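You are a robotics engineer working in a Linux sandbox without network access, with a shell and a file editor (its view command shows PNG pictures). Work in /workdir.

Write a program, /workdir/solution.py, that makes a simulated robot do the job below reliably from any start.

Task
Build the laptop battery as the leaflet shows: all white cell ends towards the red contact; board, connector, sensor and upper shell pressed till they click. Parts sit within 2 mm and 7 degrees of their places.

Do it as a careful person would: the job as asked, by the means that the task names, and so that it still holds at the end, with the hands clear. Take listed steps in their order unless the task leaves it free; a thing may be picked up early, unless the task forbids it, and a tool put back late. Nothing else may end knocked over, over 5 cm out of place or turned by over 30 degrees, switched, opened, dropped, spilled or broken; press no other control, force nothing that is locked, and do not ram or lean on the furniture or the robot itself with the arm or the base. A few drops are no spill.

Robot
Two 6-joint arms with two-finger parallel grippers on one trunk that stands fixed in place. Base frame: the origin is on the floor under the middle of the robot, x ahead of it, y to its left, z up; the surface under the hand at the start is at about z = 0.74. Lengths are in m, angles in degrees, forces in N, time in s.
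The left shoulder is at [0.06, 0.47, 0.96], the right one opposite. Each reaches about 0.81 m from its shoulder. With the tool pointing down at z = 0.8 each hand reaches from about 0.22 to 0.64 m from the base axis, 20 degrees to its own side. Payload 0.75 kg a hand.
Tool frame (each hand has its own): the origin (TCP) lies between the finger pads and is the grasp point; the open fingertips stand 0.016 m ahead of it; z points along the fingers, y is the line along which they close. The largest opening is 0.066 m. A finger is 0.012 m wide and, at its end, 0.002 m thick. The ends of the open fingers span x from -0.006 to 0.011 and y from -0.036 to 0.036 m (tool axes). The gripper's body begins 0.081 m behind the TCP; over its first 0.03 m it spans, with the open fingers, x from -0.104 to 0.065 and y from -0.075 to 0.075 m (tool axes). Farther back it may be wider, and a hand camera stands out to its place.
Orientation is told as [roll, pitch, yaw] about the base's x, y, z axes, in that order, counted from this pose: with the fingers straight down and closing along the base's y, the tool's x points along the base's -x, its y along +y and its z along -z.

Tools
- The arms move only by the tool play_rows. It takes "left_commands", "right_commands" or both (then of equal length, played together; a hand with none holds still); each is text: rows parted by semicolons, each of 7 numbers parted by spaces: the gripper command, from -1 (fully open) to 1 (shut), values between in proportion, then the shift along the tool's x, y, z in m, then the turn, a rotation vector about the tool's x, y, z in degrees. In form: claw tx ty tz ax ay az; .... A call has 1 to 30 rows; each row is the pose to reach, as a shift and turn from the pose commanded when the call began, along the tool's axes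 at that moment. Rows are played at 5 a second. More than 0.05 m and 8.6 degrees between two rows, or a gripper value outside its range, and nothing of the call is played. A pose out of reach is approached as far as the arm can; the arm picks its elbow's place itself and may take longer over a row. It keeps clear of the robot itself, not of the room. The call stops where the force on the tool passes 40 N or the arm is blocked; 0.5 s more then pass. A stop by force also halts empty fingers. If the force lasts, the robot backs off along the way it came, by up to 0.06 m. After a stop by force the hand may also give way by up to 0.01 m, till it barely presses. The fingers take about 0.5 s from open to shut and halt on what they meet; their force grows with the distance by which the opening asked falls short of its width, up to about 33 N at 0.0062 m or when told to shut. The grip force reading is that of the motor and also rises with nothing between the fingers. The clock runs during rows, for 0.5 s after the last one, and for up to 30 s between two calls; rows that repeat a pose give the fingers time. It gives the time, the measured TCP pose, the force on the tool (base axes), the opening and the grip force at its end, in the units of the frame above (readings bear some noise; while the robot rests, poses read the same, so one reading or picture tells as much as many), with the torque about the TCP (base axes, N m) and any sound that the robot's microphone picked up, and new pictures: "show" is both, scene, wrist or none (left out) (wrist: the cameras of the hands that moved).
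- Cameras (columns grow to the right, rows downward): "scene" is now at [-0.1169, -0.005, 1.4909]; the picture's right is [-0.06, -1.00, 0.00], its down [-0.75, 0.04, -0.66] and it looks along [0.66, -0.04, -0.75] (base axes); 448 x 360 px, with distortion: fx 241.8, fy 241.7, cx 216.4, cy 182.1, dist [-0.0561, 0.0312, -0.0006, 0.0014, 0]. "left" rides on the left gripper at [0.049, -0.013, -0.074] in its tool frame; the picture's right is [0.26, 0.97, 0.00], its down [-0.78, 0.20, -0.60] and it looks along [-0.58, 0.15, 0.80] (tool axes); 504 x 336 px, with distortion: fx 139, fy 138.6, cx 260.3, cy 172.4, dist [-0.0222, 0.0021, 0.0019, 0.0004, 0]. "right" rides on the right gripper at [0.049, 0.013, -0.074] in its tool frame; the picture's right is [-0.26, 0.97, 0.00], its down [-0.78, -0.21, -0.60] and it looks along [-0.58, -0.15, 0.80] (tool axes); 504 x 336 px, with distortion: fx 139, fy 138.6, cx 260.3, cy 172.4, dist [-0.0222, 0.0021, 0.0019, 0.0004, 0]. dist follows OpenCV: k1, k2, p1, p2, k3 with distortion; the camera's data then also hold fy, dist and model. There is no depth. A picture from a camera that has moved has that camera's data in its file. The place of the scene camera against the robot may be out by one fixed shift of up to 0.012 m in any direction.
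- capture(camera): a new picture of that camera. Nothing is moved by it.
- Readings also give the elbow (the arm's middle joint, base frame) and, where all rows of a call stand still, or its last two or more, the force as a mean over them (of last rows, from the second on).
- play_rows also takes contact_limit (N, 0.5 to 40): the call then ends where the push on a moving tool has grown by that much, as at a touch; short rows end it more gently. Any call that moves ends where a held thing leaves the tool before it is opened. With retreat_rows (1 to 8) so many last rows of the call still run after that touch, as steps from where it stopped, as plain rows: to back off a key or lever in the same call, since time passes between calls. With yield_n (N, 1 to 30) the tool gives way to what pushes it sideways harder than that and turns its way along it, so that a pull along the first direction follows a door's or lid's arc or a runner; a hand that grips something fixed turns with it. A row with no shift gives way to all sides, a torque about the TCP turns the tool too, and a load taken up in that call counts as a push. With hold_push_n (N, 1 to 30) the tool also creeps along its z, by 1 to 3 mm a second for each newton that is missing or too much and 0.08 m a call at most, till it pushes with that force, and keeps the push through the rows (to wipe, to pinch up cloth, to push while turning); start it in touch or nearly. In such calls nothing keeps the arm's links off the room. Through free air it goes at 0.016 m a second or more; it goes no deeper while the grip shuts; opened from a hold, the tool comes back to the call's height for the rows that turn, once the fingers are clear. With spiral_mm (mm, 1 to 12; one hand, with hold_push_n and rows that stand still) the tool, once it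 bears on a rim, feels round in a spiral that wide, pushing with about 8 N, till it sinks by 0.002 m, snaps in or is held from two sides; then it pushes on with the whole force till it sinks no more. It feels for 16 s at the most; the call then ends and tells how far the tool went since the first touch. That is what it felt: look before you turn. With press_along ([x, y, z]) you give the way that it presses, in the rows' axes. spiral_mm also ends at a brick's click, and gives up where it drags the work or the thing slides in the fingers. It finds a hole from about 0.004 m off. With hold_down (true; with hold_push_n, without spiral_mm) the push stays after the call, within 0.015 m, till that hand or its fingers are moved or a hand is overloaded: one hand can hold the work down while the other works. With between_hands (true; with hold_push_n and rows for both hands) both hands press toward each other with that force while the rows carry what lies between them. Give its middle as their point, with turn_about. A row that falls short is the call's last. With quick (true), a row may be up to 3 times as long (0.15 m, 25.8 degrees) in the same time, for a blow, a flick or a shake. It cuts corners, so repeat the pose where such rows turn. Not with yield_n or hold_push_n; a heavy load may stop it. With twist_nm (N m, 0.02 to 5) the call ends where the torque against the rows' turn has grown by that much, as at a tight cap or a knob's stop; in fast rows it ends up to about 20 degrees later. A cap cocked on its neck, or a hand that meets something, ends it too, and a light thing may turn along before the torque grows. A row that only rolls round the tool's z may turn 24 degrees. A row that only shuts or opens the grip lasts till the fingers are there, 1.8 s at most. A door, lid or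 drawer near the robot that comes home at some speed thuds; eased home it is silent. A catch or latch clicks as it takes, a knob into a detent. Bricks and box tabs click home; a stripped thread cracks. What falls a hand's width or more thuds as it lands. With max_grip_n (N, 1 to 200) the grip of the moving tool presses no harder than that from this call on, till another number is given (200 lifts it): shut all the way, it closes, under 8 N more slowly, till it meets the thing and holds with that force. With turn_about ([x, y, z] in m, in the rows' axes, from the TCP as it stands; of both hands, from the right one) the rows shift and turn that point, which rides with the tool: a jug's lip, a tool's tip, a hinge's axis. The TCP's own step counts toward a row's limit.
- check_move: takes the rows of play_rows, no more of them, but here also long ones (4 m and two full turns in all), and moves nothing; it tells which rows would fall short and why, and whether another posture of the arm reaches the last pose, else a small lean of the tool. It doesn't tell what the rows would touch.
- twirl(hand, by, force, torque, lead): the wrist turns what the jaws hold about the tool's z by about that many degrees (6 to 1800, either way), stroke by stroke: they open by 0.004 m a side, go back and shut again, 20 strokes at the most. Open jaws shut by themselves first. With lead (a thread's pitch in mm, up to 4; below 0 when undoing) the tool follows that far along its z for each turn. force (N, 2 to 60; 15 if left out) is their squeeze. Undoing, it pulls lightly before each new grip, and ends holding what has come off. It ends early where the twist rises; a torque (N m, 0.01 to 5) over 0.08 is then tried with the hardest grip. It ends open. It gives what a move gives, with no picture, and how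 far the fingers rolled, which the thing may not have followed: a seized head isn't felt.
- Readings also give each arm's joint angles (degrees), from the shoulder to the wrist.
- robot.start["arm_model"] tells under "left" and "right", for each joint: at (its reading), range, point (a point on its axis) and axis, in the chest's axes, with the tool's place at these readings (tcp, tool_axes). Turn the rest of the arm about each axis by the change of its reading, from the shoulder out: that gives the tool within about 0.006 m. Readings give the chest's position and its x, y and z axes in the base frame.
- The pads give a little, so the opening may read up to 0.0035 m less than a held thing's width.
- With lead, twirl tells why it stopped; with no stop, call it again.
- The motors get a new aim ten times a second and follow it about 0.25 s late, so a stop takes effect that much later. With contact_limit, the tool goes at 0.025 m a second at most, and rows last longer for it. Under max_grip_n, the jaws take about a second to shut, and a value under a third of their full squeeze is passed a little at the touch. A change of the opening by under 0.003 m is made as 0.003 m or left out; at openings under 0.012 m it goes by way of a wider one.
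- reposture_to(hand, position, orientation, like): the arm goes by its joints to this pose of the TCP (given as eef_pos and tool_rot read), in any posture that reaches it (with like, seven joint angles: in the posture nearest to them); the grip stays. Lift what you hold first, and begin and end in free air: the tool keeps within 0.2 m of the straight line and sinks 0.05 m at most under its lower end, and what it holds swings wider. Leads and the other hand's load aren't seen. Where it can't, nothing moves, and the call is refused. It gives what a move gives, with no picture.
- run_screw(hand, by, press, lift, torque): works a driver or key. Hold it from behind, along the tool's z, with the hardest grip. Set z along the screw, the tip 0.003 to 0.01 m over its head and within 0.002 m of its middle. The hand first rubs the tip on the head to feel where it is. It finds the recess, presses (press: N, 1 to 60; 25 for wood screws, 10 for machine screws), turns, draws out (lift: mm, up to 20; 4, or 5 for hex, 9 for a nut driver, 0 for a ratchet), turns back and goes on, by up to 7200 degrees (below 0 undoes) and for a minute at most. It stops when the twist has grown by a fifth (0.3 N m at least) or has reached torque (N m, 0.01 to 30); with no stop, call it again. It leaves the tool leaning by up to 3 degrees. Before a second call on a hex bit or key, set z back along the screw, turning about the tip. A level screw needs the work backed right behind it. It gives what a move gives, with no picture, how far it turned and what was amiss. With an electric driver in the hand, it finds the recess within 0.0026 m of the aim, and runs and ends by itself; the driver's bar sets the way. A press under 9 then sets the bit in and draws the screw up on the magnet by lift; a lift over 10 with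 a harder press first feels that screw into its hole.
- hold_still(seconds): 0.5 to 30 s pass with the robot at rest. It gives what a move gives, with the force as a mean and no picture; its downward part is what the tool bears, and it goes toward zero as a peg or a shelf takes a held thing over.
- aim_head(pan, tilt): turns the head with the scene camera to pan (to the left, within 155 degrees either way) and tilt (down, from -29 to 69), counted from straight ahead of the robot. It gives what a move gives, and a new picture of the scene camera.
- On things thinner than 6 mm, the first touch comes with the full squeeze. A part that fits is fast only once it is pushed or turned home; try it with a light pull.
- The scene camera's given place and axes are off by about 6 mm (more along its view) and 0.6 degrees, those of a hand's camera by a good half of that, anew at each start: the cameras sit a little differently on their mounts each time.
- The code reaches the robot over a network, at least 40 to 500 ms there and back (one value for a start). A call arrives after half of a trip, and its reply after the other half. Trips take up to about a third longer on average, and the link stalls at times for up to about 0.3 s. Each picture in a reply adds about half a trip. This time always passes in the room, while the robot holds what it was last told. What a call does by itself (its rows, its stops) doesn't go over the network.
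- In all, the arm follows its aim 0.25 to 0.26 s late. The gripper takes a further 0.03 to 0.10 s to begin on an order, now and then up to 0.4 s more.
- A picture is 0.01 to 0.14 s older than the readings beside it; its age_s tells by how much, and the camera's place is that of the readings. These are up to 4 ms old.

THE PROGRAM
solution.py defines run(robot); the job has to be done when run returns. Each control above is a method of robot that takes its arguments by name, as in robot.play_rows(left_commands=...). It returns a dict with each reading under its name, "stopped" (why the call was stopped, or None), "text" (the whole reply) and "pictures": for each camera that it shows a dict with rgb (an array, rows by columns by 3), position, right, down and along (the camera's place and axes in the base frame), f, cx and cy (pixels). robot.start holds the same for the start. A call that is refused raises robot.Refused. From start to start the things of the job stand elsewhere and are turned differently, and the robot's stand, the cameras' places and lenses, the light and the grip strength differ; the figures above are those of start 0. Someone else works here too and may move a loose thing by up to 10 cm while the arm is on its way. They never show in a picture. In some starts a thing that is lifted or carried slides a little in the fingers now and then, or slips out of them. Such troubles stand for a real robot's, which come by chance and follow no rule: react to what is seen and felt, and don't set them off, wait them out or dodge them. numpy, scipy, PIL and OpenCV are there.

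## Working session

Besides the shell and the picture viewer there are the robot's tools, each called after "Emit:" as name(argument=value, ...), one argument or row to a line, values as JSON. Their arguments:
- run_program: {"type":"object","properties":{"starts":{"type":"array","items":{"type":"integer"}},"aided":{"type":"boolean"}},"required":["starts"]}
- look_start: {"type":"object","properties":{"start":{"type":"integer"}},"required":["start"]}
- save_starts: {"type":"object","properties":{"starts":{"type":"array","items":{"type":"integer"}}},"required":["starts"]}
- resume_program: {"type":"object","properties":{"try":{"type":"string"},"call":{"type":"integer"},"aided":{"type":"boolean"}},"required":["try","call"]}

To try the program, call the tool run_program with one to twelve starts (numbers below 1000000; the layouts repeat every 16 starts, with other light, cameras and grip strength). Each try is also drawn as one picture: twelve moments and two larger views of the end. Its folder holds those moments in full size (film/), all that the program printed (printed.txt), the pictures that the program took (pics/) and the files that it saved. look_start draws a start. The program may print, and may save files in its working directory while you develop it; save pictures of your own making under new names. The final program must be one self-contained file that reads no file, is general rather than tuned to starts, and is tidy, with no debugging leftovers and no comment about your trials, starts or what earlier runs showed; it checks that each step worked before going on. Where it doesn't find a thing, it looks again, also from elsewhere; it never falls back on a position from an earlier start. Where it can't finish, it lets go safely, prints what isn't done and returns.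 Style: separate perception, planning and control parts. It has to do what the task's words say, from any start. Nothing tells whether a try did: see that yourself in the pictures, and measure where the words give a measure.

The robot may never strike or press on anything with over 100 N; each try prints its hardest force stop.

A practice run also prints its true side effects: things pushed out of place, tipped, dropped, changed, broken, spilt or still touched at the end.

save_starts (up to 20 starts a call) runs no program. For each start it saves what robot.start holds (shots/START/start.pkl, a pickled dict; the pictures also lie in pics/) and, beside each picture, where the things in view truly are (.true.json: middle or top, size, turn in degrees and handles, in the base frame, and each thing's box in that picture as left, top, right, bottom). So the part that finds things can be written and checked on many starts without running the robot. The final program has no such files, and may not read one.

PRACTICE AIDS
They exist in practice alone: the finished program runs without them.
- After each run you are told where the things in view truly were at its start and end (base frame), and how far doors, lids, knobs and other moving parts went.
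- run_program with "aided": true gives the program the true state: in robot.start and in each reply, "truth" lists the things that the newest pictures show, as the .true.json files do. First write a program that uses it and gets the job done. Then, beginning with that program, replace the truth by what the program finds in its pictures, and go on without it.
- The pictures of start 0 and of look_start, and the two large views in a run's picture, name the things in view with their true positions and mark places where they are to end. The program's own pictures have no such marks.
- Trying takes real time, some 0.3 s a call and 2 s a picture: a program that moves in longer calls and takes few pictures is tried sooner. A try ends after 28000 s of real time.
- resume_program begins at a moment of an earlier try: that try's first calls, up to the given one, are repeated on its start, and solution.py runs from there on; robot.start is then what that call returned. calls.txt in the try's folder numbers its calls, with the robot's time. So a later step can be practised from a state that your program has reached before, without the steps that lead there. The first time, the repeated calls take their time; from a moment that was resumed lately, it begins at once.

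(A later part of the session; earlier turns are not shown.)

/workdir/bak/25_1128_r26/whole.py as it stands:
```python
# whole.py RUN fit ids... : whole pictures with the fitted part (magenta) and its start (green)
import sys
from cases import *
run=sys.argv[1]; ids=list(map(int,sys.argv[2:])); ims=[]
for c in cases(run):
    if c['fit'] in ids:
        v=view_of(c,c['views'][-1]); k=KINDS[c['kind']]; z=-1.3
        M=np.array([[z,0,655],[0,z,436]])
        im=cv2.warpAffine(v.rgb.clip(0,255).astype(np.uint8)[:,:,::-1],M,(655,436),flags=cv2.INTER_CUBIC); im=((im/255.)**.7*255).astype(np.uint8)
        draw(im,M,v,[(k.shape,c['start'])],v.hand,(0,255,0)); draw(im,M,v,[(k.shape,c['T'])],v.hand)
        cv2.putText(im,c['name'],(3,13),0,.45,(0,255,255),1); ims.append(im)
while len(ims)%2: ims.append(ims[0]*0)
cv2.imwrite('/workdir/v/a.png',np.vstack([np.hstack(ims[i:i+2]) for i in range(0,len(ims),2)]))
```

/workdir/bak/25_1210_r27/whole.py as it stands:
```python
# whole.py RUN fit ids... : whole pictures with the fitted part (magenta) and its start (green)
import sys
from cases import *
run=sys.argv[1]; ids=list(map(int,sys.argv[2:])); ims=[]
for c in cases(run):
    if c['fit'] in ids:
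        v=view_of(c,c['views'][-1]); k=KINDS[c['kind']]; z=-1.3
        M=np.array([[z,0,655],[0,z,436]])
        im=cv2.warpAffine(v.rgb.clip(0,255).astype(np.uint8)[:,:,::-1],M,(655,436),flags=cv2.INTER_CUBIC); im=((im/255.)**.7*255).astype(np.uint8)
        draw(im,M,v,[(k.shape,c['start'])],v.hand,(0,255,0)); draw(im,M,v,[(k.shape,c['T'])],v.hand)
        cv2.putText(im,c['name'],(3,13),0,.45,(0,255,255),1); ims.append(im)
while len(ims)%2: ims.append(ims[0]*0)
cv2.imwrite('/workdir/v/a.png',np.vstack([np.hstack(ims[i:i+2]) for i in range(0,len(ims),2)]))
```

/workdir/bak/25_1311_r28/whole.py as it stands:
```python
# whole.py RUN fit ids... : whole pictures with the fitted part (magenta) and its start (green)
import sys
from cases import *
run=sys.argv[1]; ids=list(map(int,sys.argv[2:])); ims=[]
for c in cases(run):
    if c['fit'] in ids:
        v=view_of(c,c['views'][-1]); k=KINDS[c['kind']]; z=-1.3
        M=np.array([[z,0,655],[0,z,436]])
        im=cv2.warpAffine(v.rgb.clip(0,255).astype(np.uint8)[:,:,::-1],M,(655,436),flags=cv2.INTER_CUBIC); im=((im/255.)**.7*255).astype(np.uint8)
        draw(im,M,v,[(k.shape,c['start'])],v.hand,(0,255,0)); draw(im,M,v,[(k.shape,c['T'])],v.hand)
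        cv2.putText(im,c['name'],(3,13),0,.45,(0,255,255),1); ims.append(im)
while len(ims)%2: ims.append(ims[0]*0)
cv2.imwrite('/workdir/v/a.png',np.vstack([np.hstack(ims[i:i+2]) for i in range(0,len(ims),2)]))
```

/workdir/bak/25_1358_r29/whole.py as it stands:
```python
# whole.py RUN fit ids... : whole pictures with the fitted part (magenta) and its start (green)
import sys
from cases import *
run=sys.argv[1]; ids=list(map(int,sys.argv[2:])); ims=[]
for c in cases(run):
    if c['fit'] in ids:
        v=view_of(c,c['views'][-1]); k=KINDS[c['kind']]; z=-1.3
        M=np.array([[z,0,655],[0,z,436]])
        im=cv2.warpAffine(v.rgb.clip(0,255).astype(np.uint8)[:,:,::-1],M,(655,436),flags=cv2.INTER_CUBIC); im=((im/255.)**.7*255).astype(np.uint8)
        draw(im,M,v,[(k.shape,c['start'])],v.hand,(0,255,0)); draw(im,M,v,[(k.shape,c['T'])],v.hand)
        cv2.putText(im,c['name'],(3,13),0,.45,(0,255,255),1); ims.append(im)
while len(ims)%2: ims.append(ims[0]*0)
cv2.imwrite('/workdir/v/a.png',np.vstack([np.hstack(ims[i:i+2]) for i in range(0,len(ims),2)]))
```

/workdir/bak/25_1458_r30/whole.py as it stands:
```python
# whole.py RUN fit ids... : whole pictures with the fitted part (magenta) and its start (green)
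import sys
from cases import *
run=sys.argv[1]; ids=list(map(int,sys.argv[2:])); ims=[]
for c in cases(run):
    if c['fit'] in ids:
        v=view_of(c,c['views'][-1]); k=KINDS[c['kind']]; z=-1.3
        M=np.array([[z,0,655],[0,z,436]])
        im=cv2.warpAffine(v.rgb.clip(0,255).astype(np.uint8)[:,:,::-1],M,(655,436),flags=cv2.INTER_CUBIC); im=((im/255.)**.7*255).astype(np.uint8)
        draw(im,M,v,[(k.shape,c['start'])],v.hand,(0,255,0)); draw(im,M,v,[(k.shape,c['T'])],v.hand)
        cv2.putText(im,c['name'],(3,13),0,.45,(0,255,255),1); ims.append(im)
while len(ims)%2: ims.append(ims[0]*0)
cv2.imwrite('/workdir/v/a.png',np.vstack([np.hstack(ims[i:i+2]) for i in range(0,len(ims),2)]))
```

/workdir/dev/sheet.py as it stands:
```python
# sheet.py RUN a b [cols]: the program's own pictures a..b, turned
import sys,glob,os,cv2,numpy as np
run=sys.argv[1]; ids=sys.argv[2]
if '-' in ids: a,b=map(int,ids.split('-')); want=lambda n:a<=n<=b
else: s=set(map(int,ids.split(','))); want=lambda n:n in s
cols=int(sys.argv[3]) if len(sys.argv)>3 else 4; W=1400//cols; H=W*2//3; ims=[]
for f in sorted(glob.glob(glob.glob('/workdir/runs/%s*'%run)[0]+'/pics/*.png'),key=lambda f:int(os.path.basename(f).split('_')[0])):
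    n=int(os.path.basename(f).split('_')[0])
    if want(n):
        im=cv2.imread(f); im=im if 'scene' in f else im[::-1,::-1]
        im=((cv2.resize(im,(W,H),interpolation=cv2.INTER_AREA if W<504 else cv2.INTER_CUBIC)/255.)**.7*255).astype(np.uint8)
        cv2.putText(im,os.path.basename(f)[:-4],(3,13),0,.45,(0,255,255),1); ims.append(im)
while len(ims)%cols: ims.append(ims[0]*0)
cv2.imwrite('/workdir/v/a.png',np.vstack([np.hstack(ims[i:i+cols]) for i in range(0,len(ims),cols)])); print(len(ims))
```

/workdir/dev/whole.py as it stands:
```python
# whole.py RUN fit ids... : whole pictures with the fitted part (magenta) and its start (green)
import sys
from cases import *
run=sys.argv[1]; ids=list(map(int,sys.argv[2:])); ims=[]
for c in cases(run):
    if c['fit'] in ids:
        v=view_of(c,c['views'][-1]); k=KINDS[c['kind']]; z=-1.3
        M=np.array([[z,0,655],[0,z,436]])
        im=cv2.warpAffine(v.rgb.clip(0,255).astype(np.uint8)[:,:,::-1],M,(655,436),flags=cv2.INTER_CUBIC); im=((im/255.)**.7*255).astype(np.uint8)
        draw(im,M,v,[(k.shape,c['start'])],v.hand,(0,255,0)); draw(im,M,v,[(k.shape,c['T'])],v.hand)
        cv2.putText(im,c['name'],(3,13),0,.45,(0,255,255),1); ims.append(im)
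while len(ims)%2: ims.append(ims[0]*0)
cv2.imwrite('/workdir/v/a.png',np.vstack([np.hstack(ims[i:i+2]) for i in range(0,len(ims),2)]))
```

```bash
cd /workdir; cat src/f_plan.py
```

```text
# ======================================================================================
# Planning: grasps, room for the hand, and ways through the air
# ======================================================================================

FINGER_POINTS = np.array([(x, y, z) for z in (16, 13, 10, 6, 1, -6, -16, -32, -55)
                          for x in np.linspace(max(-2.1 - 0.37 * (16 - z), -25.6), 7.8 + 0.22 * (16 - z), 3)
                          for y in (0.1 + 0.102 * (16 - z), 1.5 + 0.44 * (16 - max(z, -38)))])
BODY = Shape().box((-104, 68), (-75, 75), (-125, -79), BLACK).box((-45, 45), (-45, 45), (-240, -111), BLACK)
BODY_CORNERS = np.array([(x, y, -79) for x in np.linspace(-104, 68, 8) for y in np.linspace(-75, 75, 7)]
                        + [(x, y, -125) for x in (-104, -18, 68) for y in (-75, 0, 75)]
                        + [(x, y, z) for x in (-45, 45) for y in (-45, 45) for z in (-170, -240)])
BODY_POINTS = np.array([*itertools.product((-34, -3, 28), np.linspace(-76, 76, 7), [-77]),
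                        *itertools.product((-34, 28), (-76, -38, 38, 76), [-108]),
                        *itertools.product((42, 64), (-25, 0, 25), [-66]), (64, -25, -92), (64, 25, -92),
                        *itertools.product((-62, -85), (-24, 0, 24), [-82]),
                        *itertools.product([-118], (-24, 0, 24), (-98, -135)),
                        *itertools.product((-42, 42), (-42, 0, 42), (-170, -240))])


def finger_cloud(openings):
    """The points of both fingers, for each opening."""
    one = FINGER_POINTS + np.multiply.outer(np.asarray(openings, float) / 2, Y)[..., None, :]
    return np.concatenate([one, one * [1, -1, 1]], -2)


def hand_cloud(opening):
    return np.r_[finger_cloud(opening), BODY_POINTS]


def clearance(points, solids):
    """The least distance of each set of points from (shape, pose) solids, up to 30 mm."""
    flat = points.reshape(-1, 3)
    least = np.full(len(flat), 30.0)
    for shape, T in solids:
        corners = apply(T, np.concatenate(shape.corners))
        near = np.flatnonzero(flat[:, 2] < corners[:, 2].max() + 30)
        near = near[((flat[near] > corners.min(0) - 30) & (flat[near] < corners.max(0) + 30)).all(1)]
        if len(near):
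            least[near] = np.minimum(least[near], shape.clearance(apply(inv(T), flat[near])))
    return least.reshape(points.shape[:-1]).min(-1)


def pointing(tip, yaw=0.0, lean=0.0, towards=0.0):
    """The tool pose with the fingertips at a place, pointing down and, by lean, towards a heading."""
    return shift(tip) @ turn(Z, towards) @ turn(Y, -lean) @ turn(Z, yaw - towards) @ DOWN @ inv(TIP)


def drawn_back(tool, way):
    return tool @ shift(0, 0, -way)


def spread_for(width):
    """The opening with which fingers come to a part of that width."""
    return np.minimum(np.where(width < 10, width + 12, width + 9.5), OPEN)


def loosened(kind, width):
    """The opening with which fingers leave a part."""
    return np.minimum(width + (4 if kind is CELL else 9), OPEN)


def hands_apart(tool, width, tools, widths, spare):
    """How much room a hand leaves each of some others on one part, while either is open."""
    room = np.full(len(tools), np.inf)
    for opening, openings in (width, spread_for(widths)), (spread_for(width), widths):
        theirs, mine = inv(tool) @ tools, inv(tools) @ tool
        bodies = np.minimum(BODY.clearance(apply(theirs, BODY_CORNERS)), BODY.clearance(apply(mine, BODY_CORNERS)))
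        room = np.minimum(room, bodies.min(1) / 3 - 1.5 - spare)
        for points, gap in ((apply(theirs, finger_cloud(openings)), opening),
                            (apply(mine, finger_cloud(opening)), openings[:, None])):
            room = np.minimum(room, BODY.clearance(points).min(1) - 6)
            points[..., 1] = np.abs(points[..., 1]) - gap / 2
            room = np.minimum(room, FINGERS[1].clearance(points).min(1))
    return room


class Grasp(collections.namedtuple("Grasp", "arm tool width in_air", defaults=[False])):
    """An arm's hold on a part: the tool's pose in the part's frame, the width in the fingers,
    and whether the part is taken from the other hand or from the table."""


class Grasps:
    """All ways to hold a kind of part, with a cost for being off the middle or aslant."""

    def __init__(self, kind):
        half, found = kind.half, []
        for close, entry, side in itertools.product(range(3), range(3), (-1, 1)):
            if close == entry or half[close] > 29:
                continue
            if kind in (CELL, LID) and (close, entry) != (0, 2) or kind is CELL and side < 0:
                continue
            along = 3 - close - entry
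            last = half[along] - (8.5 if kind is CELL else 5)
            offsets = np.linspace(-last, last, 2 * int(last / 12) + 3)
            if kind is BOARD and close == 0:
                offsets = CHIPS if entry == 2 else ()
            across, normal = np.eye(3)[close], side * np.eye(3)[entry]
            for lean, offset, flip in itertools.product(range(-40, 41, 10), offsets, (-1, 1)):
                corner = 5 * abs(np.sin(np.radians(lean)))
                depth = min({CELL: 12.0, LID: 9.0}.get(kind, 7.0), 2 * half[entry] - corner)
                ahead = apply(turn(across, lean), -normal)
                tip = normal * (half[entry] - depth) + offset * np.eye(3)[along]
                axes = np.c_[np.cross(flip * across, ahead), flip * across, ahead]
                cost = (lean / (35 if half[entry] > 4 else 25)) ** 2 + 2 * (offset / (half[along] + 15)) ** 2
                found.append((pose(axes, tip) @ inv(TIP), 2 * half[close], cost))
        self.tools, self.widths, self.costs = map(np.array, zip(*found))
        self.spun = kind.alike[:, None] @ self.tools
        edges = [turn(X, angle) for angle in (90, 180, 270)]
        self.sides = kind.alike if kind is CELL else [UPRIGHT, FACE_UP, FACE_DOWN, *edges]

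    def side_for(self, tool):
        """How a part comes to lie when it is set down by a hand that holds it so."""
        return min(self.sides, key=lambda side: (side @ tool)[2, 2])

    def passing(self, tool, width, spare=0.0):
        """For each grasp: the cost of taking the part over with it from a hand that holds it so,
        and the tool pose for that. Plans for later keep some room to spare."""
        spun = self.spun[::1 + len(self.spun) // 20]
        apart = np.degrees(np.arccos((spun[..., :3, 2] @ tool[:3, 2]).clip(-1, 1)))
        able = (apart > 65) & (apart < 135) & (np.linalg.norm((spun @ TIP - tool @ TIP)[..., :3, 3], axis=-1) > 5)
        room = np.zeros(able.shape)
        room[able] = hands_apart(tool, width, spun[able], np.broadcast_to(self.widths, able.shape)[able], spare)
        room /= np.where(np.abs(spun[..., :3, 1] @ tool[:3, 1]) > 0.8, 4, 1)
        cost = np.where(room > 1, 2 / room.clip(1, 6) + ((apart - 95) / 50) ** 2, np.inf)
        return cost.min(0), spun[cost.argmin(0), np.arange(len(self.tools))]

    def cost_like(self, tool):
        return self.costs[np.linalg.norm((self.spun - tool)[..., :3, :] / (1, 1, 1, 30), axis=(2, 3)).min(0).argmin()]

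    @functools.lru_cache(maxsize=None)
    def passing_from(self, index):
        return self.passing(self.tools[index], self.widths[index], 2.5)


GRASPS = {kind: Grasps(kind) for kind in KINDS}


class Entry:
    """The way of a part into its seat with one end, the toe, ahead of the other, the heel.
    deep: how high the toe is as it slides. low, slant: its height and the share of the tilt as the heel goes in.
    Neither may bring the part to bear on its catch. last: where it is let go; a cell's fingers must stay
    above the parts beside it."""

    State = collections.namedtuple("State", "toe heel back across")

    def __init__(self, kind, seat, end):
        self.kind, self.seat, self.end = kind, seat, end
        self.toe, self.heel = (shift(0, side * kind.half[1], -kind.half[2]) for side in (end, -end))
        self.ahead, self.aside = end * seat[:3, 1], seat[:3, 0]
        rise = 2 * kind.half[1] * np.sin(np.radians(kind.tilt))
        self.deep = max(kind.mouth - rise, kind.catch - 0.3 * rise)
        self.slant = min(0.6, (kind.mouth - kind.catch - 2.4) / (0.7 * rise))
        self.low = max(self.deep - 1, kind.catch - 0.3 * self.slant * rise - 0.5)
        self.last = self.pose(11.5, across=-1) if kind is CELL else seat

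    def pose(self, height, tilt=0.0, back=0.0, across=0.0, yaw=0.0):
        """The part with its toe that far over, behind and beside its place, and a share of the tilt."""
        tilted = about(self.toe, [0, 0, 0, -self.end * tilt * self.kind.tilt, 0, 0])
        return self.seat @ shift(across, -self.end * back, height) @ tilted @ turn(Z, yaw)

    def state(self, T):
        toe, heel = ((inv(self.seat @ point) @ T @ point)[:3, 3] for point in (self.toe, self.heel))
        return self.State(toe[2], heel[2], -self.end * toe[1], toe[0])

    def strayed(self, T):
        """Whether a flat part is beside its slot."""
        return self.kind is not CELL and abs(self.state(T).across) > 3.4

    def sunk(self, T):
        """Whether both ends of a flat part are in its slot."""
        return self.kind not in (CELL, LID) and max(self.state(T)[:2]) < self.kind.mouth - 1 and not self.strayed(T)


class Planner:
    """Plans within what the bench knows."""

    REGRASP, FEW, TALL = 2.0, 14, 170

    def __init__(self, bench, arms):
        self.bench, self.arms, self.tried, self.chance = bench, arms, [], np.random.default_rng(0)

    @staticmethod
    def closeness(tools, poses, way):
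        """For a stack of tool poses: from 0 for each that is far from some poses to 1 for each that is the same."""
        return sum(np.exp(-np.linalg.norm((tools - T)[..., :3, :] / (0.6, 0.6, 0.6, way), axis=(-2, -1)))
                   for T in poses)

    def stand_cost(self, arm, tools, openings, but=None, spare=1.0):
        """What it costs to have the tool at a stack of poses; infinite where it cannot be.
        Plans for later keep something to spare, so that a closer look does not upset them."""
        cost, able = np.full(tools.shape[:-2], np.inf), tools[..., 2, 2] < -0.6 - 0.06 * spare
        margin = np.zeros(able.shape)
        margin[able] = np.minimum(arm.calibration.margin(tools[able]),
                                  arm.calibration.margin(drawn_back(tools[able], 35)) + 1)
        able &= margin > 2.5 * spare
        if able.any():
            solids, chosen = self.bench.solids(but), tools[able]
            tips = apply(chosen, finger_cloud(np.broadcast_to(openings, able.shape)[able]))
            body, beside = apply(chosen, BODY_POINTS), clearance(tips, solids)
            over = np.minimum(clearance(body, solids), body[..., 2].min(1) - TABLE_Z)
            cramped = self.bench.clutter.cost(tips, body) if self.bench.clutter else 0
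            clear = (tips[..., 2].min(1) > TABLE_Z - 5 + 2 * spare) & (beside > spare - 0.8) & (over > 6 * spare)
            cost[able] = np.where(clear, 2 / (1 + beside.clip(0)) ** 2 + 8 / over.clip(3) + 4 / margin[able].clip(2)
                                  + 3 * (1 + chosen[:, 2, 2]) + cramped + 10 * self.closeness(chosen, arm.mishaps, 60),
                                  np.inf)
        return cost

    def pick_costs(self, arm, part, but=None):
        """For each symmetry and grasp. A grasp like one that has been tried in vain costs more, and
        so does one with a finger higher than the other: a cell would roll out under it."""
        grasps = GRASPS[part.kind]
        tools = part.lying @ grasps.spun
        return (self.stand_cost(arm, tools, spread_for(grasps.widths), but or part) + grasps.costs
                + 2 * self.closeness(tools, self.tried, 20) + 50 * np.abs(tools[..., 2, 1]) ** 3)

    def least_pick_cost(self, part, but=None):
        return min(self.pick_costs(arm, part, but).min() for arm in self.arms)

    @staticmethod
    def stretch_cost(arm, tools, wanted):
        """A nearly stretched arm is too clumsy for putting a part in."""
        return ((wanted - arm.calibration.margin(tools)).clip(0, 20) / 4) ** 2

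    def place_costs(self, arm, part, place, tools, widths, spare=1.0):
        """For each end that may lead, each symmetry and each of the tool poses.
        The short parts are gripped anew at their middle for pressing."""
        kind, costs = part.kind, []
        tools = np.where((widths < 2 * kind.half[0] + 1)[:, None, None], kind.alike[:, None] @ tools, np.eye(4))
        entries = [Entry(kind, self.bench.seat(place), end) for end in (1, -1)]
        openings = loosened(kind, widths) + 4 * spare * (kind is CELL)
        home = self.stand_cost(arm, entries[0].last @ tools, openings, part, spare)
        if kind in (CONNECTOR, SENSOR):
            central = tools - np.multiply.outer((tools @ TIP)[..., 1, 3], shift(Y) - np.eye(4))
            home += self.stretch_cost(arm, entries[0].seat @ central, 17)
        for entry in entries:
            costs.append(np.full(home.shape, np.inf))
            able = np.isfinite(home)
            leading = entry.pose(entry.deep, 1, 1.5) @ tools[able]
            standing = self.stand_cost(arm, leading, np.broadcast_to(widths, able.shape)[able], part, spare)
            costs[-1][able] = (0.6 * home[able] + 3 * self.closeness(leading, self.tried, 20)
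                               + self.stretch_cost(arm, leading, 15) + 0.4 * standing)
        return np.array(costs)

    def entry(self, part, place):
        """The cost, the symmetry and the way for putting a part in as it is held; or None."""
        costs = self.place_costs(part.holder, part, place, inv(part.in_hand)[None], np.array([part.width]), 0.0)[..., 0]
        end, spin = np.unravel_index(costs.argmin(), costs.shape)
        if np.isfinite(costs.min()):
            return costs.min(), inv(part.kind.alike[spin]), Entry(part.kind, self.bench.seat(place), (1, -1)[end])

    def holds(self, part, place):
        """The least cost of bringing a part to its place, and the series of grasps for that: it may change
        hands twice, of which the first time by way of the table. If it is held, that grasp is the first."""
        grasps, plans, starts = GRASPS[part.kind], [(np.inf, None)], []
        ends = {arm: self.place_costs(arm, part, place, grasps.tools, grasps.widths).min((0, 1)) + 2 * grasps.costs
                for arm in self.arms}
        if part.holder:
            held, direct = Grasp(part.holder, inv(part.in_hand), part.width), self.entry(part, place)
            starts.append((0.0, held, UPRIGHT, lambda: grasps.passing(held.tool, held.width)))
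            plans += [(direct[0] + 2 * grasps.cost_like(held.tool), [held])] if direct else []
        for arm in () if part.holder else self.arms:
            costs = self.pick_costs(arm, part)
            spins, costs = part.kind.alike[costs.argmin(0)], costs.min(0)
            for k in {*self.cheapest(costs), *self.cheapest(costs + ends[arm])[:1]}:
                grasp = Grasp(arm, spins[k] @ grasps.tools[k], grasps.widths[k])
< truncated lines 266-287 >
...s += [(rest + via[k], k, last) for k in self.cheapest(via)[:2]]
        for cost, k, last in sorted(options, key=lambda option: option[0]):
            series = [grasp, Grasp(taker, spin @ tools[k], grasps.widths[k], True)]
            series += [] if last is None else [Grasp(giver, spin @ grasps.tools[last], grasps.widths[last], True)]
            if cost < best[0] and all(self.meeting(part, *pair) is not None for pair in zip(series, series[1:])):
                return cost, series
        return best

    def by_stopover(self, part, ends, best, fee, start, grasp):
        """The best plan so far, or a better one in which the part is set down from that grasp."""
        grasps, options = GRASPS[part.kind], []
        downward = (grasps.side_for(grasp.tool) @ grasps.tools)[:, 2, 2] < -0.7
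        above = np.where((part.kind is CELL) | downward, 0, np.inf)
        for arm in self.arms:
            options += [(ends[arm][k], [Grasp(arm, grasps.tools[k], grasps.widths[k])])
                        for k in self.cheapest(ends[arm] + above)[:2]]
            for last in self.cheapest(np.where(above, ends[arm], np.inf))[:4] if start + fee + 1 < best[0] else ():
                via = fee + ends[arm][last] + grasps.costs + grasps.passing_from(last)[0] + above
                options += [(via[k], [Grasp(arm.other, grasps.tools[k], grasps.widths[k]),
                                      Grasp(arm, grasps.tools[last], grasps.widths[last], True)])
                            for k in self.cheapest(via)[:1]]
        for cost, series in sorted(options, key=lambda option: option[0]):
            if start + cost + 1 < best[0] and (len(series) == 1 or self.meeting(part, *series) is not None):
                cost += start + self.stopover(part, grasp, series[0])[0]
                best = min(best, (cost, [grasp, *series]), key=lambda plan: plan[0])
        return best

    def cheapest(self, costs):
        order = np.argsort(costs)[:self.FEW]
        return order[np.isfinite(costs[order])].tolist()

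    def trial_poses(self):
        chance, poses = np.random.default_rng(0), np.tile(np.eye(4), (20000, 1, 1))
        poses[:, :3, :3] = Rotation.random(len(poses), chance).as_matrix()
        poses[:, :3, 3] = chance.uniform((330, -50, 830), (420, 50, 980), (len(poses), 3))
        return poses

    def meeting(self, part, giving, taking):
        """A pose in the air for a part, at which both hands can hold it; or None."""
        poses = self.trial_poses
        for grasp in giving, taking:
            ahead = poses[:, :3, :3] @ grasp.tool[:3, 2]
            poses = poses[(ahead[:, 2] < -0.2) & (ahead[:, 1] * grasp.arm.sign < -0.3)]
        poses = poses[apply(poses, part.kind.cloud)[..., 2].min(1) > TABLE_Z + 0.6 * part.kind.half[1]]
        cost = 0.008 * poses[:, 2, 3]
        for grasp in giving, taking:
            tools, calibration = poses @ grasp.tool, grasp.arm.calibration
            margin = np.minimum(calibration.margin(tools), calibration.margin(drawn_back(tools, 60)))
            body = apply(tools, BODY_CORNERS[[0, 6, 49, 55, 56, 58, 62, 64]]).min(1)
            able = (margin > 6) & (body[:, 2] > TABLE_Z + 50) & (body[:, 0] > 180)
            strain = 10 / margin.clip(1) + (1 + tools[:, 2, 2]) ** 2 + np.abs(tools[:, 0, 2] - 0.2)
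            cost += np.where(able, strain, np.inf)
        return poses[cost.argmin()] if np.isfinite(cost).any() else None

    def room_for(self, part, poses):
        """How much bare table there is round a part at each of some poses. A lost part may still be where it was."""
        points, lost = apply(poses, part.kind.cloud), [(kind.solid, T) for kind, T in self.bench.decoys]
        return np.minimum(self.bench.clutter.at(self.bench.clutter.room, points).min(1),
                          clearance(points, self.bench.solids(part) + lost))

    def stopover(self, part, giving, taking=None):
        """The cost and the pose of a place on the table where a hand can set a part down, and
        where it can be taken again with a given grasp. If it is only to be got rid of, it may be let go askew."""
        kind, chance, side = part.kind, np.random.default_rng(0), GRASPS[part.kind].side_for(giving.tool)
        if not taking and (side @ giving.tool)[2, 2] > -0.75:
            side = pose((DOWN @ inv(giving.tool))[:3, :3])
        tips = apply(side @ giving.tool, finger_cloud(spread_for(giving.width)))
        poses = np.tile(np.eye(4), (8000, 1, 1))
        poses[:, :3, :3] = Chain.spin(2, chance.uniform(-180, 180, len(poses)))
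        poses[:, :2, 3] = chance.uniform((285, -300), (640, 300), (len(poses), 2))
        poses[:, 2, 3] = TABLE_Z + max(kind.height(side), -2.9 - tips[:, 2].min())
        holds = [giving._replace(tool=side @ giving.tool)]
        holds += [taking if kind is CELL else taking._replace(tool=side @ taking.tool)] if taking else []
        for arm, tool, *_ in holds:
            poses = poses[arm.calibration.margin(poses @ tool) > 4]
        room = self.room_for(part, poses @ side) if len(poses) else np.zeros(0)
        poses, room = poses[room > 8][:300], room[room > 8][:300]
        cost = 12 / room + sum(self.stand_cost(arm, poses @ tool, spread_for(width), part)
                               for arm, tool, width, _ in holds)
        return (cost.min(), poses[cost.argmin()] @ side) if np.isfinite(cost).any() else (np.inf, None)

    def touch(self, part, points, yaws=range(0, 360, 30)):
        """The cost, the arm and the tool pose for bringing shut fingers to the first of some points on a part,
        and on to the others."""
        tools = np.array([pointing(points[0], yaw, lean, towards) for yaw in yaws
                          for lean, towards in [(0, 0), *itertools.product(range(8, 49, 8), range(-90, 91, 15))]])
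        costs = np.array([np.mean([self.stand_cost(arm, shift(point - points[0]) @ tools, 0.0, part, 0.5)
                                   for point in points], 0) for arm in self.arms])
        arm, k = np.unravel_index(costs.argmin(), costs.shape)
        return costs.min(), self.arms[arm], tools[k]

    def pull(self, part):
        """A way to shift a part with the fingertips to where it is easier to grip, or at least nearer: the arm,
        the tool pose behind the part, the shift and where the part will then lie; or None.
        It will not get up on a rest, and close to one the fingers have no room."""
        def remoteness(T):
            return min(np.linalg.norm(T[:3, 3] - arm.chain.shoulder) for arm in self.arms)

        def ground(T, margin=0):
            return clutter.at(clutter.ground, apply(T, part.kind.cloud + margin * np.sign(part.kind.cloud)))

        T, clutter, best = part.lying, self.bench.clutter, (np.inf, None)
        under = TABLE_Z + REST_HEIGHT * (T[2, 3] - part.kind.height(T) > TABLE_Z + 3.5)
        for side in (shift(T[:3, 3]) @ turn(Z, heading(T[:3, 1]) + 90 * quarter) for quarter in range(4)):
            half = np.abs(apply(inv(side) @ T, np.concatenate(part.kind.shape.corners))).max(0)
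            spread, options = 0.64 * (half[0] ** 2 + half[1] ** 2), []
            for lever, length in itertools.product(np.linspace(8 - half[1], half[1] - 8, 5) if half[1] > 30 else [0.0],
                                                   (18, 32, 55, 80)):
                share = length / (lever ** 2 + spread)
                moved = about(side, [-share * spread, 0, 0, 0, 0, np.degrees(share * lever)]) @ T
                moved[2, 3] = min(np.median(ground(moved)), under) + part.kind.height(T)
                moved = Part(part.kind, moved)
                pick = self.least_pick_cost(moved, part)
                cost = (min(pick, 15 + (remoteness(moved.lying) - remoteness(T)) / 20)
                        + length / 60 + 2 * (half[0] > 2 * half[1])
                        + 0.3 * max(10 - self.room_for(part, moved.lying[None])[0], 0)
                        + 0.8 * max(ground(moved.lying, 6).max() - under, 0))
                options += [(cost, lever, length, moved.lying, gap) for gap in (16, 12, 8)]
            for cost, lever, length, lying, gap in sorted(options, key=lambda option: option[0]):
                if cost - gap / 4 + 0.5 < best[0]:
                    tip = apply(side, (half[0] + gap - 7 * (part.kind is CELL), lever, max(half[2] - 2, 3 - half[2])))
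                    touch, arm, tool = self.touch(part, [tip, tip - (length + gap / 2) * side[:3, 0]])
                    if cost + touch - gap / 4 < best[0]:
                        best = cost + touch - gap / 4, (arm, tool, -(length + gap / 2) * side[:3, 0], lying)
        return best[1]

    def sights(self, arm, seed):
        """Five poses from which a hand sees much of the lower shell, in postures as unlike as may be."""
        chance, shell = np.random.default_rng(seed), self.bench.shell
        tools = np.array([pointing(shell[:3, 3] + (x, arm.sign * y, z), *angles) for x, y, z, *angles in
                          chance.uniform((-90, 0, 55, -180, 0, -180), (30, 170, 90, 180, 30, 180), (2000, 6))])
        tools = tools[np.isfinite(self.stand_cost(arm, tools, OPEN))]
        seen = apply(inv(tools) @ shell, [(x, y, 10) for x in (-25, 25) for y in np.linspace(-110, 110, 12)])
        seen = ((abs(seen[..., 0] - 57) < 53) & (abs(seen[..., 1]) < 130)).sum(1)
        tools = tools[seen >= np.percentile(seen, 70)]
        q = arm.calibration.posture(tools) * [2, 2, 1, 2, 2, 0.6]
        chosen = [abs(q[:, 3:] - [0, 140, 0]).sum(1).argmin()]
        for _ in range(4):
            chosen.append(np.linalg.norm(q[:, None] - q[chosen], axis=2).min(1).argmax())
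        return tools[sorted(chosen, key=lambda k: q[k, 5])]

    def best_sights(self, arm, tools, costs, apart):
        """Up to three of some poses for looking from, well apart from each other."""
        costs = (costs + self.stand_cost(arm, tools, OPEN) + self.bench.clutter.depth(apply(tools, hand_cloud(OPEN)))
                 + abs(arm.calibration.posture(tools)[:, 5]) / 90)
        chosen = []
        while len(chosen) < 3 and costs.min() < 9:
            chosen.append(tools[costs.argmin()])
            costs[np.linalg.norm(tools[:, :2, 3] - chosen[-1][:2, 3], axis=1) < apart] = np.inf
        return chosen

    def tools_round(self, spot, low, high, lean, count):
        """Poses by chance, with the fingertips in a box round a spot on the table."""
        offsets = self.chance.uniform(low, high, (count, 3))
        angles = self.chance.uniform((-180, 0, -180), (180, lean, 180), (count, 3))
        return np.array([pointing(np.r_[spot[:2], TABLE_Z] + offset, *angle) for offset, angle in zip(offsets, angles)])

    def closer_sights(self, arm, spot):
        """Low poses from which a hand sees the table round a spot."""
        tools = self.tools_round(spot, (-110, -110, 70), (70, 110, 120), 30, 1000)
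        aim = apply(inv(tools), [np.r_[spot[:2], TABLE_Z]])[:, 0]
        return self.best_sights(arm, tools, np.hypot(aim[:, 0] - 55, aim[:, 1]) / 20, 70)

    def side_sights(self, arm, part):
        """Poses from which a hand sees one of a part's long edges squarely and at full length."""
        T, half = part.lying, part.kind.half
        tools, worth = self.tools_round(T[:3, 3], (-80, -80, 15), (80, 80, 60), 45, 6000), []
        for side in 1, -1:
            ends = apply(inv(tools) @ T, half * [(0, -1, side), (0, 1, side)])
            rays, seen = ends - arm.mount[:3, 3], apply(inv(arm.mount), ends)
            pixels = seen[..., :2] / seen[..., 2:].clip(1)
            free = np.isinf(cast(fingers(UPRIGHT, OPEN), arm.mount[:3, 3], rays.reshape(-1, 3))[0]).reshape(-1, 2)
            middle = rays.mean(1)
            facing = -side * (middle * (T[:3, 2] @ tools[:, :3, :3])).sum(1) / np.linalg.norm(middle, axis=1)
            shown = (facing > 0.5) & (free & (np.abs(pixels) < (1.5, 1.05)).all(-1)).all(1)
            worth.append(shown * facing * np.linalg.norm(pixels[:, 0] - pixels[:, 1], axis=1))
        worth = np.max(worth, 0) * (clearance(apply(tools, hand_cloud(OPEN)), self.bench.solids()) > 10)
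        return self.best_sights(arm, tools, 1 / (worth + 1e-6), 30)

    def crowded(self, tool):
        """Whether the body of a low hand is over other things. They may be higher than they look."""
        clutter, body = self.bench.clutter, apply(tool, BODY_POINTS)
        return clutter and clutter.at(clutter.beside, body[body[:, 2] < TABLE_Z + self.TALL]).any()

    def route(self, arm, goal):
        """Joint postures from where the arm is to a pose, on the lowest way that clears everything."""
        ends = arm.q, arm.calibration.posture(goal)
        held = [part for part in self.bench.parts if part.holder is arm]
        cloud = np.concatenate([hand_cloud(arm.opening)] + [apply(part.in_hand, part.kind.cloud) for part in held])
        best, heights = None, (110, 160, 220) if self.crowded(arm.tool) else (0, 70, 110, 160, 220)
        for height in heights if self.bench.clutter else (100,):
            vias = [ends[0], *(self.raised(arm, q, height) for q in ends), ends[1]]
            path = np.concatenate([self.joint_steps(arm, a, b) for a, b in zip(vias, vias[1:]) if a is not b])
            if not self.bench.clutter:
                return path
            points = apply(arm.calibration.tool(np.r_[[ends[0]], path]), cloud)
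            solid = np.minimum(clearance(points, self.bench.solids() + arm.other.solids()),
                               points[..., 2].min(1) - TABLE_Z)
            way, lack = [np.linalg.norm(points[:, 0] - points[k, 0], axis=1) for k in (0, -1)], 0
            for weight, room in (3, solid), (1, 30 - self.bench.clutter.depth(points - 20 * Z)):
                wanted = np.minimum(room[0] + 0.2 * way[0], room[-1] + 0.2 * way[1]).clip(max=31) - 3
                lack += weight * (wanted - room).clip(0).max()
            if lack <= 0:
                return path
            if best is None or lack < best[0] - 1:
                best = lack, path
        return best[1]

    @staticmethod
    def raised(arm, q, height):
        """The posture with the fingertips at least that high over the table."""
        tool = arm.calibration.tool(q)
        lift = TABLE_Z + height - (tool @ TIP)[2, 3]
        if lift <= 0:
            return q
        inward = unit((arm.chain.shoulder - tool[:3, 3]) * (1, 1, 0))
        tools = np.array([shift(lift * Z + way * inward) @ tool for way in range(0, 100, 5)])
        best = tools[arm.calibration.margin(tools).clip(max=4).argmax()]
        return arm.calibration.posture(best).clip(Chain.LOW, Chain.HIGH)

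    @staticmethod
    def joint_steps(arm, a, b):
        sweep = arm.chain.forward(a + np.linspace(0, 1, 13)[:, None] * (b - a))
        length, angle = np.sum([distance(A, B) for A, B in zip(sweep, sweep[1:])], 0)
        count = int(max(length / 36, angle / 7.5)) + 1
        return a + np.linspace(0, 1, count + 1)[1:, None] * (b - a)
```

```bash
cd /workdir; cat dev/trace.py | head -120; ls runs/029_start192 | head -20; sed -n 684,700p runs/029_start192/calls.txt | cut -c1-260
```

```text
import pickle, time, os
np.set_printoptions(suppress=True,linewidth=220,precision=2)
TR=dict(calls=[],fits=[],t0=time.time(),ims=[],n=0,verbose=True)
def trace_call(arm,free):
    TR['calls'].append((arm.side,arm.chain.inverse(arm.command),arm.q.copy(),arm.way.copy(),free,arm.reply['t'],np.r_[arm.reply[arm.side+'_wrist_force'],arm.reply[arm.side+'_wrist_torque']],arm.gap,arm.opening))
    TR['t']=arm.reply['t']
    txt=[l for l in arm.reply['text'].split('\n') if any(k in l for k in('sound','click','thud','crack','heard'))]
    if txt: note('SOUND',txt)
    if arm.reply['stopped']: note('STOPPED',str(arm.reply['stopped'])[:160].replace('\n',' '))
    if 'out of reach' in arm.reply['text']: note('SHORT',[l[:170] for l in arm.reply['text'].split('\n') if 'out of reach' in l])
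    if truth_of(arm.reply): TR['truth']=truth_of(arm.reply)
def fmt(a):
    if hasattr(a,'_fields'): return ' '.join('%s %.1f'%x for x in zip(a._fields,a))
    if isinstance(a,np.ndarray): return '['+' '.join('%.1f'%x for x in a.ravel())+']'
    if isinstance(a,list) and a and isinstance(a[0],tuple): return ' '.join('('+','.join(str(x) if not isinstance(x,(float,np.floating)) else '%g'%round(float(x),2) for x in t)+')' for t in a)
    return str(a)
def note(*a):
    with open('log.txt','a') as f: print('[%d %.0f]'%(TR['robot']._n,TR.get('t',0)),*map(fmt,a),file=f)
def trace_start(job):
    TR['robot']=job.rig.robot; TR['job']=job
    if 'dev_start' in globals(): dev_start(job)
def state_of(job):
    B=job.bench
    return dict(n=TR['robot']._n,shell=B.shell,play=B.play,clutter=B.clutter.__dict__,
        parts=[dict(p.__dict__,kind=KINDS.index(p.kind),holder=None,place=None if p.place is None else [q is p.place for q in p.kind.places].index(True)) for p in B.parts],
        arms=[dict(cal=(a.calibration.x,a.calibration.P,a.calibration.q),lag=(a.lag.x,a.lag.P),mount=a.mount,gain=a.gain,way=a.way,opening=a.opening,command=a.command) for a in job.rig.arms])
def trace_step(job,kind,place):
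    k=[p is place for _,p in job.steps].index(True); note('=== STEP',k,kind.name,'cpu %.0f'%time.process_time())
    os.makedirs('st',exist_ok=True); pickle.dump(state_of(job),open('st/%d.pkl'%k,'wb'))
def picture_of(view,bodies,others=(),label='',size=330,focus=None):
    o=Outline(view,bodies,others,400)
    px=o.locate(o.edges(bodies))[0] if len(o.edge) else np.array([[0,0],[view.width,view.height]])
    lo,hi=px.min(0)-10,px.max(0)+10
    if focus is not None: lo,hi=focus[:2],focus[2:]
    c,h=(np.add(lo,hi))/2,max(np.subtract(hi,lo).max()/2,35); z=size/(2*h)
    M=np.array([[-z,0,size/2+z*c[0]],[0,-z,size/2+z*c[1]]])
    im=cv2.warpAffine(view.rgb.clip(0,255).astype(np.uint8)[:,:,::-1],M,(size,size),flags=cv2.INTER_CUBIC)
    im=((im/255.)**.7*255).astype(np.uint8)
    for u,v in px@M[:,:2].T+M[:,2]:
        if 0<=u<size-1 and 0<=v<size-1: im[int(v+.5),int(u+.5)]=(255,0,255)
    cv2.putText(im,label,(3,13),0,.42,(0,255,255),1)
    return im
def keep_image(im):
    os.makedirs('fit',exist_ok=True); cv2.imwrite('fit/%03d.jpg'%TR['n'],im,[cv2.IMWRITE_JPEG_QUALITY,92]); TR['n']+=1
def trace_fit(tag,fit,*more):
    if not TR['verbose']: return
    view,place,others=fit.sights[-1]
    note(' fit',TR['n'],tag,'agr %.2f len %d'%(fit.agreement,fit.length),fit.x[:6],*more)
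    keep_image(picture_of(view,place(fit.x),others,'%d %s %.2f'%(TR['n'],tag,fit.agreement)))
def trace_end():
    pickle.dump(TR['calls'],open('calls.pkl','wb')); note('real %.0f cpu %.0f'%(time.time()-TR['t0'],time.process_time()))
def truth_of(o):
    t=o.get('truth',[]); return t['things'] if isinstance(t,dict) else t
def truth_pose(t):
    T=shift(np.array(t['centre'])*1000); n=t['name']
    if 'contact' in n: return T@turn(Z,t['yaw'])
    if n in('control board','connector','heat sensor'): return T@turn(Z,t['yaw']+270)@turn(Y,t['tilt'])
    return T@turn(Z,t['yaw']+90)@turn(X,0)
LIMIT,STEP_LIMIT=3600,900
class Enough(BaseException): pass
def trace_view(view): view.n=TR['robot']._n; view.truth=truth_of(view.arm.reply); view.side=view.arm.side; view.gain=view.arm.gain
def trace_move(job):
    if TR.get('t',0)>LIMIT or TR.get('t',0)-TR['t_step']>STEP_LIMIT: note('OUT OF TIME'); trace_end(); raise Enough
_step=trace_step
def trace_step(job,kind,place): TR['t_step']=TR.get('t',0); _step(job,kind,place)
_run=run
def run(robot):
    try: _run(robot)
    except Enough: print('out of time')
TR['cases']=[]
def true_frame(B):
    y=min((-90,-40,10,60,110,160),key=lambda y:abs(y-B.shell[1,3])); x=min((448,498),key=lambda x:abs(x-B.shell[0,3]))
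    return B.shell@shift(-x,-y,-740)
def trace_case(B,part,views,spread,bodies,tag,T,seen):
    start=bodies(np.zeros(len(spread)),UPRIGHT)[0][1]; v=views[-1]; F=true_frame(B); true=None
    ts=[t for t in v.truth if t['name']==part.kind.name]
    if ts:
        t=min(ts,key=lambda t:np.linalg.norm(apply(F,np.array(t['centre'])*1000)-start[:3,3])); c=apply(F,np.array(t['centre'])*1000)
        true=dict(t,at=c); d=T[:3,3]-c
        note('   truth',tag,'err',d,'tool',d@v.tool[:3,:3],'start off %.1f'%np.linalg.norm(start[:3,3]-c),'tilt',t['tilt'],'' if seen else 'UNSEEN')
    TR['cases'].append(dict(fit=TR['n']-1,tag=tag,kind=KINDS.index(part.kind),start=start,T=T,seen=seen,spread=np.array(spread),true=true,F=F,shell=B.shell,twins=part.twins,
        in_hand=part.in_hand,holder_gap=part.holder.gap if part.holder else None,others=[(KINDS.index(p.kind),p.pose) for p in B.parts if p is not part],
        views=[dict(n=w.n,side=w.side,pose=w.pose,tool=w.tool,gap=w.gap,gain=w.gain,q=w.q) for w in views]))
_end=trace_end
def trace_end(): pickle.dump(TR['cases'],open('cases.pkl','wb')); _end()
import sys, traceback
def trace_tag():
    f=sys._getframe(2)
    while f:
        n={'locate':'lying','locate_held':'held','locate_offered':'offered'}.get(f.f_code.co_name)
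        if n: return n
        f=f.f_back
def trace_error(): note('ERROR',traceback.format_exc()); print(traceback.format_exc())
calls.pkl
calls.txt
cases.pkl
film
film.png
fit
log.txt
pics
printed.txt
solution.py
st
684 1450.3 s play_rows
685 1454.6 s play_rows
686 1459.4 s play_rows
687 1461.8 s play_rows
688 1463.1 s play_rows
689 1464.5 s play_rows
690 1465.7 s play_rows
691 1467.2 s play_rows
692 1468.4 s play_rows
693 1469.7 s play_rows
694 1471.7 s play_rows
695 1473.4 s play_rows
696 1475.6 s play_rows
697 1480.6 s play_rows
698 1484.1 s play_rows
699 1488.1 s play_rows
700 1490.4 s play_rows
```

```bash
cd /workdir; cat dev/t_cc.py; dev/py dev/t_cc.py runs/029_start192 1454 1476 13
```

```text
from lib import *
import pickle,sys
C=pickle.load(open('/workdir/runs/%s/calls.pkl'%sys.argv[1],'rb'))
B,arms,pl=load_state(sys.argv[1],int(sys.argv[4]))
for side,cmd,q,way,free,t,f,gap,op in C:
    if float(sys.argv[2])<=t<=float(sys.argv[3]):
        a=arms[side!='left']; T=a.calibration.tool(q)
        print(side[0],'%.0f'%t,'tip',(T@TIP)[:3,3].round(1),'q',q[1:3].round(1),'cmd-q',(cmd-q)[1:5].round(1),way[1:5].astype(int),'F',f[:3].round(0),'gap %.1f'%gap,'free'*free)Traceback (most recent call last):
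  File "/workdir/dev/t_cc.py", line 3, in <module>
    C=pickle.load(open('/workdir/runs/%s/calls.pkl'%sys.argv[1],'rb'))
                  ~~~~^^^^^^^^^^^^^^^^^^^^^^^^^^^^^^^^^^^^^^^^^^^^^^^
FileNotFoundError: [Errno 2] No such file or directory: '/workdir/runs/runs/029_start192/calls.pkl'
```

```bash
cd /workdir; dev/py dev/t_cc.py 029_start192 1454 1476 13; python3 dev/sheet.py 029_start192 685-699 3; ls runs/029_start192/film
```

```text
r 1455 tip [ 588.8 -169.8  791.3] q [59.9 40.5] cmd-q [ 0.5 -1.9  0.1  0.6] [ 1  1  1 -1] F [3. 2. 4.] gap 65.8 free
r 1459 tip [ 587.1 -159.3  757.3] q [64.6 37.9] cmd-q [ 0.8 -3.5 -0.3  1.3] [ 1 -1 -1 -1] F [-15.  -8.   3.] gap 65.8 free
r 1462 tip [ 589.6 -157.8  754.8] q [65.8 35.9] cmd-q [ 0.5 -2.3 -0.1  1. ] [ 1 -1 -1  1] F [-20. -10.   5.] gap 65.6 free
r 1463 tip [ 589.5 -157.2  755. ] q [66.  35.5] cmd-q [ 0.4 -2.2  0.2  0.8] [ 1 -1  1  1] F [-16.  -9.   5.] gap 65.6 free
r 1464 tip [ 591.1 -152.5  760.8] q [65.2 35.9] cmd-q [-1.3 -2.7  0.2  1.4] [-1 -1  1 -1] F [25. 13. -6.] gap 65.8 free
r 1466 tip [ 589.2 -154.2  755.1] q [66.2 34.9] cmd-q [ 0.2 -2.  -0.2  0.8] [ 1 -1 -1  1] F [-20. -10.   3.] gap 65.6 free
r 1467 tip [ 594.  -153.   753.5] q [67.  33.8] cmd-q [ 0.7 -1.4 -0.   0.5] [ 1 -1 -1 -1] F [-14.  -6.   9.] gap 66.0 
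r 1468 tip [ 595.8 -155.   752.9] q [67.2 33.4] cmd-q [0.5 0.1 0.3 0.5] [ 1  1  1 -1] F [-11.  -7.  10.] gap 66.0 
r 1470 tip [ 589.9 -154.2  742.5] q [68.2 33.4] cmd-q [-0.5  0.1  0.3  0.2] [ 1  1  1 -1] F [0. 1. 2.] gap 66.0 
r 1472 tip [ 587.8 -152.2  741.8] q [68.2 33.5] cmd-q [-0.6  0.   0.1  0.1] [ 1  1  1 -1] F [16.  8.  5.] gap 56.8 free
r 1473 tip [ 587.  -152.3  740.7] q [68.1 33.9] cmd-q [-0.5 -0.4 -0.   0.3] [ 1  1  1 -1] F [14.  6.  4.] gap 64.4 free
r 1476 tip [ 586.3 -158.5  776.5] q [64.4 34.5] cmd-q [-2.4 -0.3  0.   0.2] [-1  1  1  1] F [23. 13. -6.] gap 64.8 
6
00_0s.png
01_40s.png
02_107s.png
03_271s.png
04_415s.png
05_634s.png
06_868s.png
07_1075s.png
08_1325s.png
09_1810s.png
10_2109s.png
11_2353s.png
```

View /workdir/v/a.png

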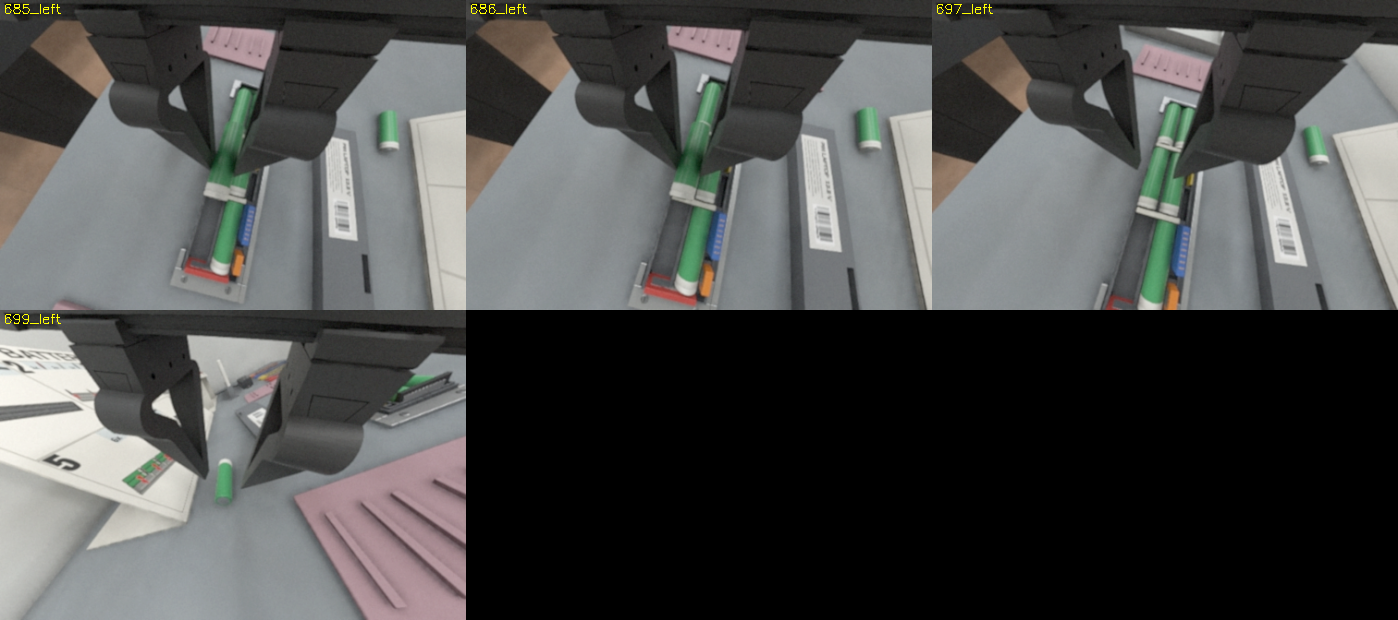

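```bash
cd /workdir; dev/py dev/whole.py 029_start192 318 326 328 336
```

```text
(no output)
```

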